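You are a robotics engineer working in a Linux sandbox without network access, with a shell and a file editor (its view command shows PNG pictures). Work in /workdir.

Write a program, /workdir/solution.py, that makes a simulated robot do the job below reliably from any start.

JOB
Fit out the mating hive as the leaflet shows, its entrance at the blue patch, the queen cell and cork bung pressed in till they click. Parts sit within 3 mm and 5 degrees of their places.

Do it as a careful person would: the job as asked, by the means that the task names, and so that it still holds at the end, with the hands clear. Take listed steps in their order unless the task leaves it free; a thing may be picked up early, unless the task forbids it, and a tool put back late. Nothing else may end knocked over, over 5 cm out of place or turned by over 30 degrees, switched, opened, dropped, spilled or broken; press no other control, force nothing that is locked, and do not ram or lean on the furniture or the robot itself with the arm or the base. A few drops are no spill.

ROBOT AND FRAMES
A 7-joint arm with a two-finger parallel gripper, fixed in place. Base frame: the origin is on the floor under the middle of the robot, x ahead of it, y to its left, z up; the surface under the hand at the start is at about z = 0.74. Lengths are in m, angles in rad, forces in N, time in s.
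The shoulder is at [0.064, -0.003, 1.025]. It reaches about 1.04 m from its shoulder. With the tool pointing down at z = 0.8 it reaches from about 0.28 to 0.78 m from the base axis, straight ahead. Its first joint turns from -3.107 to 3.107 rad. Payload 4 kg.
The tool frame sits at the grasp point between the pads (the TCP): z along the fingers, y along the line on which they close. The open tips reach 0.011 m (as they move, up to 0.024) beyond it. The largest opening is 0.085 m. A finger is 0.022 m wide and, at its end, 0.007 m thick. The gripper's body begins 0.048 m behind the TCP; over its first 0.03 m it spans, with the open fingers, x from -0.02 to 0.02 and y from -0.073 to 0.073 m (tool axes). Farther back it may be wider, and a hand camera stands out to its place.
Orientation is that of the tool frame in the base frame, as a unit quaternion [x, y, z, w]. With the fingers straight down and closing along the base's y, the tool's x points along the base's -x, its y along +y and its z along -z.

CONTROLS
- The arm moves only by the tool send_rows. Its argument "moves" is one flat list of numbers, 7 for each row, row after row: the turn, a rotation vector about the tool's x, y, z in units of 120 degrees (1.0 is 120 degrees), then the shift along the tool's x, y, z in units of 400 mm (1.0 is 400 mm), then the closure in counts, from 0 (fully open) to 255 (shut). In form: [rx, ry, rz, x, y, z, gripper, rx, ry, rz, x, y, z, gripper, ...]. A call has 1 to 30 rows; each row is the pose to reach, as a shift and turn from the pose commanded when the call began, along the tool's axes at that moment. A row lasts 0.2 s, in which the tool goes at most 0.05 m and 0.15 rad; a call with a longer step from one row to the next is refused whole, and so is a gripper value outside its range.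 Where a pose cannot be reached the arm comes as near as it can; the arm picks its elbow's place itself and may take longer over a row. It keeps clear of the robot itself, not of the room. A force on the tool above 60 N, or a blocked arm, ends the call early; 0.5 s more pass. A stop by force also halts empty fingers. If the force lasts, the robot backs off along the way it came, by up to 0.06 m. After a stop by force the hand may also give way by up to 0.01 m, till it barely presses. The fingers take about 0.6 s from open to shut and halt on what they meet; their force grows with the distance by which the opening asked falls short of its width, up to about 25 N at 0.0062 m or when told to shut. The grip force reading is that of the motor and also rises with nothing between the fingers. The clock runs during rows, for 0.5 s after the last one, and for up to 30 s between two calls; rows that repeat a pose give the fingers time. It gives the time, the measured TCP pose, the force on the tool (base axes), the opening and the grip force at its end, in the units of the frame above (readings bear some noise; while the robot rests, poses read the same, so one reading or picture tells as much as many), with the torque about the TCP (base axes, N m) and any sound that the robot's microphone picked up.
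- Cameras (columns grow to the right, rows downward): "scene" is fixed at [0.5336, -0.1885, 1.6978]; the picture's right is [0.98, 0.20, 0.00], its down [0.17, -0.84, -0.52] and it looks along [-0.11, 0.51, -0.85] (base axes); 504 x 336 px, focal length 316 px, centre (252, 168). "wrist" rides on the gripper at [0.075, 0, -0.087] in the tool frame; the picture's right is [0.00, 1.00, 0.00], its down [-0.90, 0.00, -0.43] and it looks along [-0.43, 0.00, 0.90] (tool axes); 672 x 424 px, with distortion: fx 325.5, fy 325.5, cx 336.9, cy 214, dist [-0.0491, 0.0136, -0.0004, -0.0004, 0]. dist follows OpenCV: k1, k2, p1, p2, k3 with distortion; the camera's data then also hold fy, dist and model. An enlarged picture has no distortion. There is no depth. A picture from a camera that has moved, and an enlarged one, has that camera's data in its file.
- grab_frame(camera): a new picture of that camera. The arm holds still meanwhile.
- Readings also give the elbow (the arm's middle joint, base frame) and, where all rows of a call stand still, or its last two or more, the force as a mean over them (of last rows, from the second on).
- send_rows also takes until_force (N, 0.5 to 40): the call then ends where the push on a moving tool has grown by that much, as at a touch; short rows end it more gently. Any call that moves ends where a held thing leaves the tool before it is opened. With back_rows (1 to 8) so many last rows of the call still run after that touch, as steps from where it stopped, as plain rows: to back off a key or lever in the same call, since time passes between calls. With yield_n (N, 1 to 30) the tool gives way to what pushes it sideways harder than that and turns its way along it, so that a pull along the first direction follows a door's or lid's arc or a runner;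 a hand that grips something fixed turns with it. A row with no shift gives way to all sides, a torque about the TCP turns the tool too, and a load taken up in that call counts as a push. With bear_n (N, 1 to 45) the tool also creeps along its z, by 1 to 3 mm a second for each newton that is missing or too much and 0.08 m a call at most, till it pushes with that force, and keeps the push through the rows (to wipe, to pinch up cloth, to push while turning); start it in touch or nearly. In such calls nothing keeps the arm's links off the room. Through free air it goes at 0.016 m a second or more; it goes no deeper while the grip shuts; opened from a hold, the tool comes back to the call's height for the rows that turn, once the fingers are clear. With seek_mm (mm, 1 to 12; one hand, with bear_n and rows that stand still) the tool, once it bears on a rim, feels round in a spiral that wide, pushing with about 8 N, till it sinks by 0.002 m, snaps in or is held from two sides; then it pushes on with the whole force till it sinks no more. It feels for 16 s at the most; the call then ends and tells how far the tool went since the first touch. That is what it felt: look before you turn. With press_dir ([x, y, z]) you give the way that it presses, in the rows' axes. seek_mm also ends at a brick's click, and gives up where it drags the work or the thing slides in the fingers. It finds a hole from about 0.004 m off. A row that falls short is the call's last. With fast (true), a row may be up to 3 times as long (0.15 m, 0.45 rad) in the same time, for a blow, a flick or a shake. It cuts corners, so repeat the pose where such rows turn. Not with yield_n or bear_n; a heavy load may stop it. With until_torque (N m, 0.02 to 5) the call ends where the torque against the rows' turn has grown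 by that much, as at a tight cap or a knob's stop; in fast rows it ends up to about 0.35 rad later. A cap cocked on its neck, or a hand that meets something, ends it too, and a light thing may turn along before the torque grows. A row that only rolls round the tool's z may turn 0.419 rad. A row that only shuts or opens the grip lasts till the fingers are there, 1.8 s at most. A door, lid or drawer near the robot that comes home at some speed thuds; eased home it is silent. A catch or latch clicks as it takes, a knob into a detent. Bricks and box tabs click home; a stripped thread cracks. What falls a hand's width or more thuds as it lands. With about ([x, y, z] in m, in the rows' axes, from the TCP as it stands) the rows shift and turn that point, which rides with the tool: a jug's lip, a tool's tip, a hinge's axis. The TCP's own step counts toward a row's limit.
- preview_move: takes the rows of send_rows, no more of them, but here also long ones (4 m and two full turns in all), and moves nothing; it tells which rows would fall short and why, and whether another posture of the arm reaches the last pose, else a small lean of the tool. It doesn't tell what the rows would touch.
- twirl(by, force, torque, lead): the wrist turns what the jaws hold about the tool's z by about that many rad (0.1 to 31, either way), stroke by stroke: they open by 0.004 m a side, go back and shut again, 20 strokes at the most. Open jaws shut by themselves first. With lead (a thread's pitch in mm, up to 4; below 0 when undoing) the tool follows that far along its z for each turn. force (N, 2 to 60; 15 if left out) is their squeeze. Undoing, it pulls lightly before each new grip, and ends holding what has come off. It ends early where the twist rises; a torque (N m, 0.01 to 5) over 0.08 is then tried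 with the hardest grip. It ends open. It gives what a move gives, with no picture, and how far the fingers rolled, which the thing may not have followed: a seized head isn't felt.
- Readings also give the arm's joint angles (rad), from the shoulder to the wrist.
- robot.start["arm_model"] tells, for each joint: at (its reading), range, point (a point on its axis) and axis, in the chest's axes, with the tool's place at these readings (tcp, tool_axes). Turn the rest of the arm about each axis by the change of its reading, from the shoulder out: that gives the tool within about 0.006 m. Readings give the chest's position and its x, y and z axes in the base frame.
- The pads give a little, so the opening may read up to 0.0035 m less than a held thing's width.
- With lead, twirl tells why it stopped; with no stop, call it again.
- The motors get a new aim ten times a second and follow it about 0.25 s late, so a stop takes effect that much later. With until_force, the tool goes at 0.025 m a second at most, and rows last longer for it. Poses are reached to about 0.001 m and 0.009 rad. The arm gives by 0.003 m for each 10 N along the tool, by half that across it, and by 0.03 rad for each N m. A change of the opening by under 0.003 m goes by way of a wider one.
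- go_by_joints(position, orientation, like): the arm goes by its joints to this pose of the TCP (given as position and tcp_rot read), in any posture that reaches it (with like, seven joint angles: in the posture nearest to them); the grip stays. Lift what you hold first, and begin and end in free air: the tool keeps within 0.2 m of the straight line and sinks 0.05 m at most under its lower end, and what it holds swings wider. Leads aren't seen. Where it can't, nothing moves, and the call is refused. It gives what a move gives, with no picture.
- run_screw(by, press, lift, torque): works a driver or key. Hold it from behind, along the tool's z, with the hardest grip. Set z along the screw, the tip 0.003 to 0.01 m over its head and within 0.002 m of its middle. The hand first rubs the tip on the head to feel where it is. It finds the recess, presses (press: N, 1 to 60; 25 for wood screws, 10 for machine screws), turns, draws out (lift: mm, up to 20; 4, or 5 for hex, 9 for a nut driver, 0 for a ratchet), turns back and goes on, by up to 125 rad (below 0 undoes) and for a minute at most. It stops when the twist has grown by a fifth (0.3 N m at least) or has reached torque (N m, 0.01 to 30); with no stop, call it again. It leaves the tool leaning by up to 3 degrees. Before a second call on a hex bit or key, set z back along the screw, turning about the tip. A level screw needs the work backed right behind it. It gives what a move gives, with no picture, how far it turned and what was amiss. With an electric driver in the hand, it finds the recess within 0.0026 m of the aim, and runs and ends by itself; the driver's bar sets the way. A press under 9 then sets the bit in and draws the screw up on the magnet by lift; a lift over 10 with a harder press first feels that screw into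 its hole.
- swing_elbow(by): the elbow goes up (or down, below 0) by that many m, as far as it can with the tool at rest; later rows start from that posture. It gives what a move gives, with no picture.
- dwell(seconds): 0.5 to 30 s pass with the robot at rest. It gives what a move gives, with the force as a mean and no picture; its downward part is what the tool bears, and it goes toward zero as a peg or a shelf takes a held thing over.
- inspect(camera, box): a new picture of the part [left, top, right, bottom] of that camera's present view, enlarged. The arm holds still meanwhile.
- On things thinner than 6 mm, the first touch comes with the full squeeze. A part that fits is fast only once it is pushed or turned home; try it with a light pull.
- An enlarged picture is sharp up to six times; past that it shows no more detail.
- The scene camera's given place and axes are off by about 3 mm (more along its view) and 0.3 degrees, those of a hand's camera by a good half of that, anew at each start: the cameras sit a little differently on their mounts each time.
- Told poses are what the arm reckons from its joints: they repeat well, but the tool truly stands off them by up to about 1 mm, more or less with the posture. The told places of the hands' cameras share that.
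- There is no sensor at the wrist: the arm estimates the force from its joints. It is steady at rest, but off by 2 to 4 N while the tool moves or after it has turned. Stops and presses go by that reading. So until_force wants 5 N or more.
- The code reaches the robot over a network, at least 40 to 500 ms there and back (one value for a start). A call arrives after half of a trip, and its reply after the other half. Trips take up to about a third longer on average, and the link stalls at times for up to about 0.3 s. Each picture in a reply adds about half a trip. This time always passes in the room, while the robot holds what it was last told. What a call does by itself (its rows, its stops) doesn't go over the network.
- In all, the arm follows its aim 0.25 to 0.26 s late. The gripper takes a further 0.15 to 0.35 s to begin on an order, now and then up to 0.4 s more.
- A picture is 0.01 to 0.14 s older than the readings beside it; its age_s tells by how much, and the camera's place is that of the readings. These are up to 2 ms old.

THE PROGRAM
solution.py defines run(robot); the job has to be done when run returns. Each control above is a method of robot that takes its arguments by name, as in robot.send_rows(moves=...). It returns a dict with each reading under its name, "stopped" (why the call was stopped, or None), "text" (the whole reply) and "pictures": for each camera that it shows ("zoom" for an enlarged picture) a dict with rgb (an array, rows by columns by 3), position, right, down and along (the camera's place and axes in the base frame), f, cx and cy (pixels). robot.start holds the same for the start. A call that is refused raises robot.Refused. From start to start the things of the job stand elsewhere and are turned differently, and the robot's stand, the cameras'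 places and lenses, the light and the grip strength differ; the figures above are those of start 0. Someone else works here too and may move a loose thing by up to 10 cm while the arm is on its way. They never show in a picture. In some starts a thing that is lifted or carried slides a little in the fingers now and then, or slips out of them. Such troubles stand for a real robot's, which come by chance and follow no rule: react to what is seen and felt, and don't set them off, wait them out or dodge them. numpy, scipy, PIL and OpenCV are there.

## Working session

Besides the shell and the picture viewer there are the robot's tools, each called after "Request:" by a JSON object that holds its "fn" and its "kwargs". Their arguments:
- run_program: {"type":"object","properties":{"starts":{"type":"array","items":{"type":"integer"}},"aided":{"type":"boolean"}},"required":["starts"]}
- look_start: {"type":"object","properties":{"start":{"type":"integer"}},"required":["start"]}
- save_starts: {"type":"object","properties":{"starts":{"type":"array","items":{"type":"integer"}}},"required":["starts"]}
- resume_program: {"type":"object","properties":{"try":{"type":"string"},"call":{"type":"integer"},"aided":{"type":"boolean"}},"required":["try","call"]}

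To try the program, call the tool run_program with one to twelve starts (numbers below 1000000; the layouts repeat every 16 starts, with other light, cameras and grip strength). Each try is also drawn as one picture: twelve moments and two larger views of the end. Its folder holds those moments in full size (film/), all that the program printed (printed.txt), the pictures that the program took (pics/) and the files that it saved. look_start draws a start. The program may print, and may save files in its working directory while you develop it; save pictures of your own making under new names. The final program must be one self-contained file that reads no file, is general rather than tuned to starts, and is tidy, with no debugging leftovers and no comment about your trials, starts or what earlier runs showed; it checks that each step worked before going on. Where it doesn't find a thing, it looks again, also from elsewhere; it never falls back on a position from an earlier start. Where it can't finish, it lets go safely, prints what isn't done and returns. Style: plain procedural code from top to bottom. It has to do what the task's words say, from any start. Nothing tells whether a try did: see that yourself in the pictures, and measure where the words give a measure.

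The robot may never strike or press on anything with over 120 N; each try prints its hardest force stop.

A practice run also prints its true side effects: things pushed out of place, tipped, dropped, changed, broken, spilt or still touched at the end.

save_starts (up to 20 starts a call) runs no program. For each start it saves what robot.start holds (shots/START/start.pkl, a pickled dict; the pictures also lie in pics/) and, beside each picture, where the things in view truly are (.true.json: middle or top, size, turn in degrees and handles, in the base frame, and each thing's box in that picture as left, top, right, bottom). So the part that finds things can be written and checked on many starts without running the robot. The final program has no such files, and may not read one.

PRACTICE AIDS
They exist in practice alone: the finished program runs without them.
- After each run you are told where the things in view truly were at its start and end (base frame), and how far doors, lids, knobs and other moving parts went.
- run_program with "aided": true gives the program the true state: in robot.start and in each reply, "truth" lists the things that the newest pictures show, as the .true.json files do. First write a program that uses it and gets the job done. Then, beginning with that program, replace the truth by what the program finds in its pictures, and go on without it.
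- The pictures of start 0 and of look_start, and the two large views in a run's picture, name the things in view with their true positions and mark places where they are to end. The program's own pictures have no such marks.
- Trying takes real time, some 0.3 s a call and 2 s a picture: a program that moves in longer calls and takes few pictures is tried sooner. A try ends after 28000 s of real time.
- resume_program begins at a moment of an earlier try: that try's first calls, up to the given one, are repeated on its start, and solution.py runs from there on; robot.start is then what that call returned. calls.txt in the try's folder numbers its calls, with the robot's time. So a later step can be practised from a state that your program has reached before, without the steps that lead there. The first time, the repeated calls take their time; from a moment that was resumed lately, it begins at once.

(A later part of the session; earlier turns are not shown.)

```bash
cd /workdir; cat dev/p5.py dev/p6.py
```

```text
# ---------------------------------------------------------------- choosing a grasp

# For each part: what it sits on, its place there, and how high above that place it first meets its guides.
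SEATS = {"grille": ("floor", shift(-35, 0, -6), 7), "body": ("floor", shift(), 11),
         "gate": ("body", shift(-35, -71.4, 0), 25), "excluder": ("body", shift(57.8), 97),
         "tub": ("body", shift(91.3), 100), "fondant": ("body", shift(91.3, 0, 3), 97),
         **{f"frame {k + 1}": ("body", shift(33 * k - 99, 0, 18), 12) for k in range(5)},
         "crown": ("body", shift(z=94), 7), "cell": ("crown", shift(-49.5, 0, -12), 24),
         "bung": ("crown", shift(91, 0, 6), 6), "roof": ("crown", shift(z=-2), 28)}
ONE_WAY_ROUND = ("floor", "combs", "body", "crown")
ROUND = ("bung", "cell")
LOOSE = ("tub", "fondant")
# Where a part is pinched: a frame along whose y the fingers close, the width between them, half the breadth of the
# faces that they press, and how far down and up these faces the pads may go.
ACROSS = turn(z=90)
ENDS = turn(x=90), turn(x=-90)
PINCHES = {"grille": [(shift(), 8, 20, 5.5, None)],
           "gate": [(ACROSS, 44, 3.3, 31, 20), *((shift(z=26) @ end, 52, 22, -2.1, None) for end in ENDS)],
           "excluder": [(shift(y=y) @ ACROSS, 4, 54 - abs(y), 74, None) for y in (0, -28, 28)],
           "tub": [(ACROSS, 50, 53, 79, 20)],
           "fondant": [(ACROSS, 36, 45, 66, None), *((shift(z=40) @ end, 80, 18, 14, None) for end in ENDS)],
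           "frame": [(ACROSS, 18, 61, 68, None), *((shift(y=y) @ ACROSS, 18, 61 - abs(y), 73, None) for y in (0, -35, 35)),
                     *((shift(z=75) @ end, 10, 9, 51.5, None) for end in ENDS)],
           "crown": [(shift(10) @ ACROSS, 20, 20, 13.5, None)], "roof": [(shift(), 20, 20, 43.5, None)],
           "bung": [(shift(), 34, 17, 7.5, 18.5)],
           "cell": [(shift(), 24, 12, 25.3, 36.7), (shift(), 24, 16, 25.3, 36.7), (shift(), 14, 14, None, 23),
                    *((shift(z=19) @ end, 38, 12, -9, None) for end in ENDS)]}
# The attitudes in which a part that may topple is set down to be gripped anew; from each it can reach the one before.
UPRIGHT, SIDES, INVERTED = (turn(),), (turn(y=90), turn(y=-90)), (DOWN,)
LADDERS = {"gate": [UPRIGHT, ENDS], "excluder": [], "tub": [UPRIGHT, ENDS, SIDES, INVERTED], "fondant": [UPRIGHT, ENDS, SIDES],
           "frame": [UPRIGHT, SIDES], "cell": [UPRIGHT, SIDES, INVERTED], "bung": [UPRIGHT, SIDES, INVERTED]}
AMPLE = 2.0


def pinch(spot, tilt, width, cost=0.0):
    """A grasp in a part's frame, with the middle of the finger tips at the spot."""
    return {"pose": spot @ DOWN @ turn(y=tilt) @ shift(z=-tip_reach(width)), "width": width, "cost": cost}


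def grasps_for(name):
    tilts = [side * tilt for tilt in (8, 16, 24, 32, 40, 48, 56, 75, 90, 105, 124, 132, 140, 160) for side in (1, -1)] + [0, 180]
    if name == "body":
        spots = [(x, y, 0, 12, abs(x) / 5) for x in (0, -33, 30, -66, -90, 90) for y in (-62, 62)]
        spots += [(x, y, 90, 11, 12 + abs(y) / 4) for x in (-124.5, 124.5) for y in (0, -25, 25)]
        return [pinch(shift(x, y, 70 + 11 * abs(sin(tilt))) @ turn(z=yaw + flip), tilt, width, cost)
                for x, y, yaw, width, cost in spots for flip in (0, 180) for tilt in tilts if abs(tilt) <= 40]
    grasps = [pinch(shift(8 * np.sign(tilt), y, 73 + 11 * abs(sin(tilt))), tilt, 3, 40)
              for y in (-51.5, 51.5) for tilt in tilts if name == "tub" and abs(tilt) <= 40]
    for rank, (site, width, half, low, high) in enumerate(PINCHES[kind_of(name)]):
        for tilt in [tilt for tilt in tilts if (low if abs(tilt) <= 90 else high)]:
            aside = np.sign(tilt) * min(half - 1.2 - 11 * abs(cos(tilt)), (20 - half) * sin(tilt) ** 2)
            height = low + 11 * abs(sin(tilt)) if abs(tilt) <= 90 else high - 11 * abs(sin(tilt))
            grasps += [pinch(site @ turn(z=flip) @ shift(aside, 0, height), tilt, width, 12 * rank)
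                       for flip in ((0, 180) if name in ONE_WAY_ROUND else (0,))]
    return grasps


def spins_of(name):
    """The turns that leave a part as it is."""
    spins = [turn(z=yaw) for yaw in range(0, 360, 360 if name in ONE_WAY_ROUND else 10 if name in ROUND else 180)]
    return spins + [spin @ shift(z=model_of(name)["high"][2]) @ DOWN for spin in spins if name in ("excluder", "fondant")]


def seat_of(name):
    base, place, _ = SEATS[name]
    return state["places"][base] @ place


def upright(tool):
    """The tool's frame, turned about the line on which the fingers close till its z points most nearly up."""
    return tool @ turn(y=np.degrees(np.arctan2(tool[2, 0], tool[2, 2])))


def way_out(name, tool):
    """The direction in which the open fingers come off a part: upward if they can, else straight back."""
    way = upright(tool)[:3, 2]
    return -tool[:3, 2] if way[2] < 0.7 or name == "tub" and tool[2, 2] > -0.8 else way


def hand_room(tool, opening, name, enough=6.0):
    """How much room the hand has at a pose and on its way to it."""
    skin, way = apply(tool, hand_model(opening)["skin"]), way_out(name, tool)
    if skin[:, 2].min() < TABLE - 1 or skin[hand_model(opening)["skin"][:, 2] < -10, 2].min() < TABLE + 6:
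        return -9.0
    return clearance(np.concatenate([skin, skin + 12 * way, skin[::3] + 35 * way, skin[1::3] + 35 * way + 30 * UP]), (name,), enough)


def strain(tool, rise):
    """How awkward a pose and the one above it are for the arm; endless out of reach."""
    lean = angle_between(tool[:3, 2], -UP)
    joints = posture(tool) if lean < 100 else None
    if joints is None or posture(shift(z=rise) @ tool) is None:
        return np.inf
    if lean > 60 and any(posture(shift(z=height) @ from_polar(polar(tool) * (1, 1, 1, 1, share, share)) @ shift(z=-30)) is None
                         for height in (0, 120) for share in (1, 0.8, 0.6, 0.4)):
        return np.inf
    roll = max(abs(joints[6]), abs(joints[4] + joints[6]))
    return (0.6 * lean + 2 * max(0.0, lean - 60) + 0.02 * roll + 0.2 * max(0.0, roll - 140) + max(0.0, roll - 180)
            + 0.3 * max(0.0, 40 - joints[3]) + 0.3 * max(0.0, joints[5] - 100))


def taking_cost(name, tool, width):
    """What it costs to get the fingers round a part, how wide they should open, and the room that they have."""
    room, spare = max((min(hand_room(tool, width + spare, name), spare / 2), spare) for spare in (14, 9, 5, 3))
    cost = 0.7 * (6 - room) ** 2 + 60 * max(0.0, AMPLE - room) if room > 0.3 else np.inf
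    return cost, {"opening": min(85, width + spare), "room": room}


def putting_cost(name, tool, width):
    """What it costs to let a part go, and how far above its place that must be for the fingers to fit."""
    for height in range(34 if name in LOOSE else 12 if kind_of(name) == "frame" else 1):
        if hand_room(shift(z=height) @ tool, width + 4, name, 1.0) > 0.4:
            return 3.0 * height, {"height": height}
    return np.inf, {}


def cheapest(name, grasp, poses, rise, cost_at, limit):
    """The best of a part's poses for a grasp: its cost, the pose, and the details that cost_at gives."""
    best = limit, None, None
    for effort, k in sorted((strain(pose @ grasp["pose"], rise), k) for k, pose in enumerate(poses)):
        if effort >= best[0]:
            break
        cost, detail = cost_at(name, poses[k] @ grasp["pose"], grasp["width"])
        cost += sum(60 for failed in state["failures"] if pose_gap(failed, poses[k] @ grasp["pose"]) < 25)
        if effort + cost < best[0]:
            best = effort + cost, poses[k], detail
    return best


def plan_move(name, targets, rise):
    """The best way to take a part from where it is to one of the targets, or None."""
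    pose, best = state["places"][name], {"cost": 1000}
    if name in ROUND and abs(pose[2, 2]) < 0.9:
        pose = pose @ turn(z=heading(pose[2, :2]))
    sources = [pose @ spin for spin in spins_of(name)]
    for grasp in sorted(grasps_for(name), key=lambda grasp: grasp["cost"] + 30 * (pose @ grasp["pose"])[2, 2]):
        limit = best["cost"] - grasp["cost"]
        if min((strain(target @ grasp["pose"], rise) for target in targets), default=limit) >= limit:
            continue
        taking, source, at_source = cheapest(name, grasp, sources, 45, taking_cost, limit)
        putting, target, at_target = cheapest(name, grasp, targets, rise, putting_cost, limit - taking)
        if target is not None:
            best = dict(grasp, cost=grasp["cost"] + taking + putting, name=name, source=source, target=target,
                        **at_source, **at_target)
    return best if "target" in best else None


def bench_poses(name, attitudes, count):
    """Poses of a part on so many of the freest patches of the table; a lying part lies across the arm's reach."""
    spots = [from_polar((bearing, radius, TABLE + 8, 0, 0, 0))[:3, 3]
             for bearing in np.arange(-150, 150, 2.5) for radius in range(360, 661, 25)]
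    radius = model_of(name)["size"] / 2
    rooms = [(min(clearance([spot], enough=radius + 90), 1.5 * on_table(spot)), spot) for spot in spots if on_table(spot) > 30]
    chosen = []
    for _, spot in best_first((room - 0.05 * abs(length(spot - SHOULDER) - 580), spot) for room, spot in rooms):
        if len(chosen) < count and all(length(spot - other) > 100 for other in chosen):
            chosen.append(spot)
    poses = [shift(*spot[:2]) @ turn(z=yaw) @ resting(name, attitude, TABLE)
             for spot in chosen for yaw in range(0, 360, 20) for attitude in attitudes]
    return [pose for pose in poses if clearance(apply(pose, skin_of(name)), (name,)) > 8
            and -0.5 < pose[:2, 2] @ unit((pose[:3, 3] - SHOULDER)[:2]) < 0.2]


def first_ample(plans):
    """The first of the plans that leaves the fingers ample room, else the first at all."""
    tight = None
    for plan in plans:
        if ample(plan):
            return plan
        tight = tight or plan
    return tight


def plan_aside(name):
    """A move to a free patch of the table, into the best attitude that the part can reach."""
    return first_ample(plan_move(name, bench_poses(name, attitudes, 6 if kind_of(name) == "frame" else 2), 45)
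                       for attitudes in LADDERS.get(kind_of(name), [UPRIGHT]))


def ample(plan):
    return plan is not None and plan["room"] >= AMPLE


def plan_onward(name):
    """A move into the part's seat or, failing that, to a pose from which it gets there more easily."""
    plan = plan_move(name, [seat_of(name) @ spin for spin in spins_of(name)], SEATS[name][2] + 30)
    plan = plan and dict(plan, seated=True)
    return plan if ample(plan) else first_ample([plan, plan_aside(name)])


def plan_if(name, changes):
    """The move that a part would get if other things stood elsewhere, or nowhere (None)."""
    places = state["places"]
    state["places"] = {other: pose for other, pose in {**places, **changes}.items() if pose is not None}
    plan = plan_onward(name)
    state["places"] = places
    return plan


def plan_for(name):
    """The next move toward seating a part.  That may be to put a thing aside that is in the way."""
    places = state["places"]
    if name == "body":
        for small in ROUND:
            built = {other: None for other in list(SEATS)[:list(SEATS).index(small)]}
            built.update(body=seat_of("body"), crown=seat_of("body") @ SEATS["crown"][1])
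            if small in places and small not in state["set aside"] and not ample(plan_if(small, built)):
                aside = plan_aside(small)
                if ample(aside):
                    return aside
    plan = plan_onward(name)
    others = [other for other in SEATS if other in places and other not in (name, *RACK, "gate", *state["done"], *state["set aside"])]
    for other in sorted(others, key=lambda other: model_of(other)["size"]) if not ample(plan) else ():
        if length(apply(places[other], skin_of(other)) - middle_of(name, places[name])).min() < 200:
            aside = plan_aside(other) if ample(plan_if(name, {other: None})) else None
            if ample(aside) or aside and not plan:
                return aside
    return plan


# ---------------------------------------------------------------- taking and putting

def above(pose, height):
    """The pose lifted by a height, or by as much of it as the arm reaches."""
    while height > 0 and posture(shift(z=height) @ pose) is None:
        height -= 5
    return shift(z=max(height, 0)) @ pose


def home_in(goal, heights, way=UP, point=(0, 0, 0)):
    """Near a pose in steps, and learn on the way how far the arm keeps a point of the tool off its aim there."""
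    for height in heights:
        lag = apply(state["aim"], point) - apply(state["tool"], point)
        state["lag"] = 0.6 * state["lag"] + 0.4 * lag.clip(-1.2, 1.2)
        stopped = move(shift(*(state["lag"] + height * way)) @ goal, stride=12.0, rest=1, until_force=10)
        if stopped:
            return stopped
    return None


def feel_round():
    """Bear lightly on a rim and feel round till the held part sinks in."""
    send([state["aim"]] * 2, bear_n=8, seek_mm=3, press_dir=(-state["aim"][2, :3]).tolist())
    state["aim"] = state["tool"]


def holding(plan):
    return abs(state["opening"] - plan["width"]) < min(3.5, plan["width"] / 2)


def all_in_place():
    """Tell whether the loose parts near the hand are where they were, and find those again that are not."""
    view, places, calm = snap(), state["places"], True
    for name, pose in [item for item in places.items() if item[0] in SEATS and item[0] not in (*RACK, "gate", *state["done"])]:
        near = length(apply(pose, skin_of(name))[:, :2] - view["tool"][:2, 3]).min() < 170
        if near and colour_share(name, pose, [view])[1] > 0.5:
            score, seen = relocate(name, pose, view, 120)
            dbg('  wide', name, round(score, 2), round(length(middle_of(name, seen) - middle_of(name, pose)), 1))
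            if score < 0.3 or length(middle_of(name, seen) - middle_of(name, pose)) > 6:
                calm &= find_again(name, [pose]) and length(middle_of(name, places[name]) - middle_of(name, pose)) < 4
    return calm


def take(plan):
    """Pick a part up, and tell whether the fingers hold it."""
    name, pose = plan["name"], plan["source"]
    goal = pose @ plan["pose"]
    skin, way = apply(goal, hand_model(plan["opening"])["skin"]), way_out(name, goal)
    over = min((corners_of(name, pose) @ way).max() - (skin @ way).min(), 45)
    hover = shift(*((over + 14) * way)) @ goal
    if not (travel(above(hover, max(46, TABLE + 116 - over - skin[:, 2].min())), 85 if way[2] > 0.7 else plan["opening"])):
        state["failures"].append(goal)
        return False
    if not all_in_place():
        return False
    grip(plan["opening"])
    if not travel(hover):
        state["failures"].append(goal)
        return False
    score, seen = relocate(name, pose, snap(corners_of(name, pose), 20), 60)
    dbg(' seen', name, brief(inverse(pose) @ seen), round(score, 2), 'joints', np.degrees(state["joints"]).round())
    if score < SURE or length(middle_of(name, seen) - middle_of(name, pose)) > 5:
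        move(above(hover, 85))
        if find_again(name, [pose]) and length(middle_of(name, state["places"][name]) - middle_of(name, pose)) < 4:
            state["failures"].append(goal)
        return False
    state["places"][name], goal = seen, seen @ plan["pose"]
    stopped = home_in(goal, [over + 8, over + 4], way) or feel(shift(*state["lag"]) @ goal)
    dbg(' down', stopped, brief(inverse(goal) @ state["tool"]), state["force"])
    if not stopped or pose_gap(goal, state["tool"]) < 3:
        grip(plan["width"] - 3.5 if name == "cell" and plan["width"] > 30 else 0)
        dbg(' shut', state["opening"], state["reply"]["grip_force"], brief(inverse(goal) @ state["tool"]), state["force"])
        if holding(plan):
            state["held"] = (name, inverse(plan["pose"]))
            del state["places"][name]
            stopped = feel(shift(*(35 * (seen[:3, 2] if seen[2, 2] > 0.99 else UP))) @ state["aim"], force=25, stride=5)
            dbg(' lifted', stopped, state["opening"], state["force"])
            return True
        grip(plan["opening"])
    state["failures"].append(goal)
    move(shift(*((over + 30) * way)) @ goal)
    return False


def look_in_hand(view):
    """Measure how the part lies in the fingers; it may have slid down or swung there."""
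    name, in_hand = state["held"]
    pose, tool = view["tool"] @ in_hand, view["tool"]
    pivot, found = upright(tool @ shift(z=15)), []
    slides = [shift(z=-down) for down in (0, 3, 6, 9, 13)]
    swings = [shift(z=-down) @ slip for down in (1, 6) for k in range(-18, 19, 6) for slip in (turn(y=k), shift(k))]
    for slips, spread, doubt in ((slides, (0.8, 0.3, 1.5, 1, 1.2, 0.5), 0.0), (swings, (2, 0.3, 3, 1, 3, 0.5), 0.12)):
        if not found or best_first(found)[0][0] < 0.62:
            for slip in slips:
                seen, score, _ = fit(name, pivot @ slip @ inverse(pivot) @ pose, [view], spread, pivot)
                found.append((score - doubt + 0.003 * slip[2, 3], seen))
    score, seen = best_first(found)[0]
    dbg(' in hand', name, brief(inverse(pose) @ seen), round(score, 2), len(found))
    if score > 0.8 * SURE:
        state["held"] = (name, inverse(tool) @ seen)
    return score


def look_at_work(name):
    """Measure the held part and its seat in one picture."""
    base = SEATS[name][0]
    view = snap(np.concatenate([corners_of(name, state["tool"] @ state["held"][1]), corners_of(name, seat_of(name))]), 25)
    look_in_hand(view)
    view["screens"].append((model_of(name), view["tool"] @ state["held"][1], 1.0))
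    pose, support, _ = fit(base, state["places"][base], [view], (1, 1, 0.3, 0.05, 0.05, 0.3))
    dbg(' base', base, brief(inverse(state["places"][base]) @ pose), round(support, 2), 'joints', np.degrees(state["joints"]).round())
    if support > SURE and name not in ("crown", "roof"):
        change = pose @ inverse(state["places"][base])
        for part in ("floor", *state["done"]):
            state["places"][part] = change @ state["places"][part]


def let_go(plan):
    """Open the fingers a little, note where the part is left, and draw the hand away."""
    name, in_hand = state["held"]
    move(shift(z=state["tool"][2, 3] - state["aim"][2, 3]) @ state["aim"])
    state["held"], state["places"][name] = None, state["tool"] @ in_hand
    grip(plan["width"] + (10 if hand_room(state["tool"], plan["width"] + 10, name) > 2 else 4))
    feel(shift(*(28 * way_out(name, state["aim"]))) @ state["aim"], force=12, stride=5)
    move(above(state["aim"], 35))


def insert(plan):
    """Carry the held part to its seat and ease it in.  Tells whether it went in, and leaves the fingers shut."""
    name, entry = plan["name"], SEATS[plan["name"]][2]
    way_round, hangs = inverse(seat_of(name)) @ plan["target"], kind_of(name) == "frame"

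    def tool_at(x=0.0, y=0.0, z=0.0):
        return seat_of(name) @ shift(x, y, z) @ way_round @ inverse(state["held"][1])

    def is_in(height):
        slack = 8.0 if name in ("gate", "excluder", "tub", "fondant") else 2.5
        return state["tool"][2, 3] < tool_at(z=height + slack)[2, 3] or name in ROUND and state["clicked"]

    for attempt, (x, y) in enumerate(((0, 0), (0, 0), (0, 1.2), (0, -1.2), (1.2, 0), (-1.2, 0))):
        for off_wall, height in ((-8, 115), (-8, entry + 14)) if name == "gate" else ((0, entry + 18),):
            if not (holding(plan) and travel(tool_at(0, off_wall, height))):
                return False
            look_at_work(name)
        height = putting_cost(name, tool_at(), plan["width"])[1].get("height", plan["height"])
        leading = apply(inverse(tool_at()) @ seat_of(name), (0, 0, 70 if hangs else 0))
        state["clicked"] = False
        stopped = not holding(plan) or home_in(tool_at(x, y), entry + np.array([10, 7, 4.5, 2.5]), point=leading)
        for z, stride in ((max(entry - 8, height), 1.5), (height + 3, 4.0), (height or -12, 1.0)):
            if not stopped and tool_at(z=z)[2, 3] < state["aim"][2, 3]:
                stopped = feel(shift(*state["lag"]) @ tool_at(x, y, z), stride=stride)
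        dbg(' inserted', str(stopped)[:50], height, brief(inverse(tool_at()) @ state["tool"]), state["force"], state["clicked"])
        if not holding(plan):
            return False
        if not is_in(height) or hangs and stopped:
            look_in_hand(snap(corners_of(name, state["tool"] @ state["held"][1]), 25))
        if not is_in(height) and (not hangs or attempt > 3):
            feel_round()
            dbg(' felt round', brief(inverse(tool_at()) @ state["tool"]), state["force"], state["clicked"])
        if is_in(height) and not (hangs and stopped and height > 6 and attempt < 4):
            return holding(plan)
        feel(shift(z=tool_at(z=entry + 14)[2, 3] - state["aim"][2, 3]) @ state["aim"], force=25)
    return False


def set_down(plan):
    """Carry the held part to its patch of the table and lower it till it rests there."""
    name = plan["name"]
    if not (holding(plan) and travel(shift(z=20) @ plan["target"] @ inverse(state["held"][1]))):
        return False
    look_in_hand(snap(corners_of(name, state["tool"] @ state["held"][1]), 25))
    goal = plan["target"] @ inverse(state["held"][1])
    if not feel(shift(z=4) @ goal):
        feel(shift(z=-4) @ goal, force=6, stride=1)
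    dbg(' set down', brief(inverse(goal) @ state["tool"]), state["force"])
    return holding(plan)


def fondant_in_tub(view):
    """The fondant's pose in the tub, with a score; there only its top shows, brighter than all round it."""
    rims = [rim_of(15.2 + more, 42.2 + more, 80) for more in (-0.7, 0.7)]
    poses = [seat_of("fondant") @ shift(x, y) @ turn(z=yaw)
             for x in np.arange(-7.2, 7.3, 0.4) for y in np.arange(-8, 8.1, 0.4) for yaw in np.arange(-6.4, 6.5, 0.8)]
    inner, outer = (np.log(10 + sample(view["rgb"], project(view, np.array([apply(pose, rim) for pose in poses]))[0]).mean(2))
                    for rim in rims)
    scores = np.tanh((inner - outer) / 0.25).mean(1)
    return scores.max() - 0.15, poses[scores.argmax()]


def seen_in_seat(name):
    """The pose in which pictures show a part in or near its seat, from a second side if need be; or None."""
    seat, base = seat_of(name), "floor" if name in ("crown", "roof") else SEATS[name][0]
    middle, front = middle_of(name, seat), -state["places"]["floor"][:3, 1]
    spread = np.array([1, 1, 1, 0.5, 0.1 if kind_of(name) == "frame" else 0.5, 0.5])
    grip(85)
    near = name != "gate" and length(apply(inverse(state["tool"]), middle) - (0, 0, 110)) < 110
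    for direction in (None if near else UP + 0.4 * front * (name == "gate"), UP + 0.6 * front):
        if direction is None or look_over(middle, 230 + model_of(name)["size"] / 3, direction):
            toward_feeder = np.sign(state["aim"][:3, 1] @ state["places"]["floor"][:3, 0])
            views = side_by_side(corners_of(name, seat), [(0, 0), (60 * toward_feeder, 0)][:1 if name in LOOSE else 2])
            pose, support, _ = fit(base, state["places"][base], views, (1.5, 1.5, 1, 0.05, 0.05, 0.3))
            dbg('  steady', base, brief(inverse(state["places"][base]) @ pose), round(support, 2), len(views))
            for view in views if support > SURE else ():
                view["camera"] = state["places"][base] @ inverse(pose) @ view["camera"]
            if name == "fondant":
                score, pose = fondant_in_tub(views[0])
            else:
                score, pose = best_first((support - doubt, pose) for slack, doubt in ((1.2, 0), (5, 0.1))
                                         for pose, support, _ in [fit(name, seat, views, slack * spread)])[0]
            dbg('SEATED', name, brief(inverse(seat) @ pose), [round(float(score), 2)], colour_share(name, pose, views))
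            if score > 0.8 * SURE and (off_seat(name, pose) < 3 or name in LOOSE and abs(pose[2, 3] - seat[2, 3]) < 3):
                return pose
    return None


def off_seat(name, pose):
    """How far a part is from its seat; 5 degrees count as 3.5 mm."""
    seat = seat_of(name)
    return max(length(middle_of(name, pose) - middle_of(name, seat)),
               0.7 * min(length(rotation_of(inverse(seat @ spin) @ pose)) for spin in spins_of(name)))


def tips_over(name, pose, height, opening):
    """Bring the finger tips over a part's middle.  Gives the tool's pose with the tips at a height on it, or None."""
    tool = min((pose @ spin @ shift(z=height + tip_reach(opening)) @ DOWN for spin in spins_of(name)),
               key=lambda tool: strain(tool, 30))
    return tool if travel(shift(z=30) @ tool, opening) and not home_in(tool, (24, 20)) else None


def centre_tub():
    """Spread the fingers in the tub, and sweep them to where its long walls belong."""
    seat = seat_of("tub")
    tool = tips_over("tub", seat, 85, 76)
    if tool is not None and not feel(shift(*state["lag"]) @ tool):
        for opening in (76, 85):
            grip(opening)
            for x in (-11, 10.5, 0):
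                feel(shift(*(state["lag"] + x * seat[:3, 0])) @ tool, force=12, stride=3)
    move(above(state["aim"], 80))


def bear_on(name, pose, force):
    """Press on a part's top with the shut fingers, and draw it along to the middle of its seat."""
    tool = tips_over(name, pose, model_of(name)["high"][2], 0)
    if tool is not None and (feel(shift(z=3) @ tool) or feel(shift(z=-8) @ tool, force=6, stride=1)):
        way = (seat_of(name) - pose)[:2, 3] * (name in LOOSE)
        send([shift(*(share * way)) @ state["aim"] for share in np.linspace(-1, 1.1, 14).clip(0)], bear_n=force)
        state["aim"] = state["tool"]
    move(above(state["aim"], 80))


def settle(name):
    """Tell whether a part sits in its seat.  Loose fits are eased to its middle, and plugs pressed till they click."""
    state["places"][name] = seat_of(name)
    for attempt in range(5):
        tub = seen_in_seat("tub") if name == "fondant" else None
        pose = seen_in_seat(name)
        if pose is None:
            return False
        state["places"][name], tub = blend(seat_of(name), pose, 0.5), pose if name == "tub" else tub
        if attempt < 4 and tub is not None and off_seat("tub", tub) > 1.4 + 0.3 * attempt:
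            centre_tub()
        elif attempt < 4 and name == "fondant" and off_seat(name, pose) > 1.4 + 0.2 * attempt:
            bear_on(name, pose, 20)
        elif attempt < 2 and name in ROUND and not state["clicked"]:
            bear_on(name, pose, 20 + 15 * attempt)
        else:
            return off_seat(name, pose) < 3 or name in LOOSE


def install(name):
    """Get a part into its seat, and tell whether it sits there."""
    places = state["places"]
    state["failures"] = []
    find_leaflet()
    for _ in range(14):
        if name not in places and not find_again(name, [seat_of(name)]):
            return False
        if off_seat(name, places[name]) < (10 if name in LOOSE else 3.5):
            pose = places[name]
            if settle(name):
                return True
            places[name] = pose
        plan = plan_for(name)
        dbg('PLAN', name, plan and {k: (brief(v) if np.ndim(v) else v) for k, v in plan.items()})
        if plan is None:
            return False
        if not take(plan):
            continue
        part, state["clicked"] = plan["name"], False
        arrived = insert(plan) if plan.get("seated") else set_down(plan)
        if not arrived and holding(plan):
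            state["failures"].append(plan["target"] @ plan["pose"])
            if not set_down(dict(plan, target=plan["source"])) and holding(plan):
                feel(shift(z=-200) @ state["aim"])
        pose = state["tool"] @ state["held"][1]
        if holding(plan):
            let_go(plan)
        else:
            dbg('LOST', part, brief(pose), 'hive', brief(inverse(places["floor"]) @ pose), 'from', brief(inverse(plan["source"]) @ pose))
            state["held"] = None
            move(above(state["aim"], 60))
        if plan.get("seated") and (arrived or name == "fondant") and settle(name):
            return True
        state["set aside"] += [part] if arrived and part != name else []
        if not find_again(part, [pose, plan["source"], plan["target"]]):
            return False
    return False


def run(robot):
    state.clear()
    state.update({"robot": robot, "held": None, "mount": MOUNT, "lag": np.zeros(3), "clicked": False, "done": [], "set aside": [],
                  "places": {"robot": shift(*SHOULDER[:2], TABLE)}, "table": np.zeros((1, 3))})
    take_readings(robot.start)
    state.update(aim=state["tool"], closure=255 * max(0.0, 1 - state["opening"] / 85),
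                 lens=view_of(robot.start["pictures"]["wrist"]))
    move(shift(z=max(0, 1100 - state["aim"][2, 3])) @ state["aim"], 45)
    go_by_joints(from_polar((polar(state["aim"])[0], 430, 1130, 0, 0, 0)))
    if find_floor():
        survey()
        for name in SEATS:
            if not install(name):
                break
            state["done"].append(name)
    move(above(state["aim"], 80))
    missing = [name for name in SEATS if name not in state["done"]]
    print("Not fitted: " + ", ".join(missing) if missing else "The hive is fitted out.")
```

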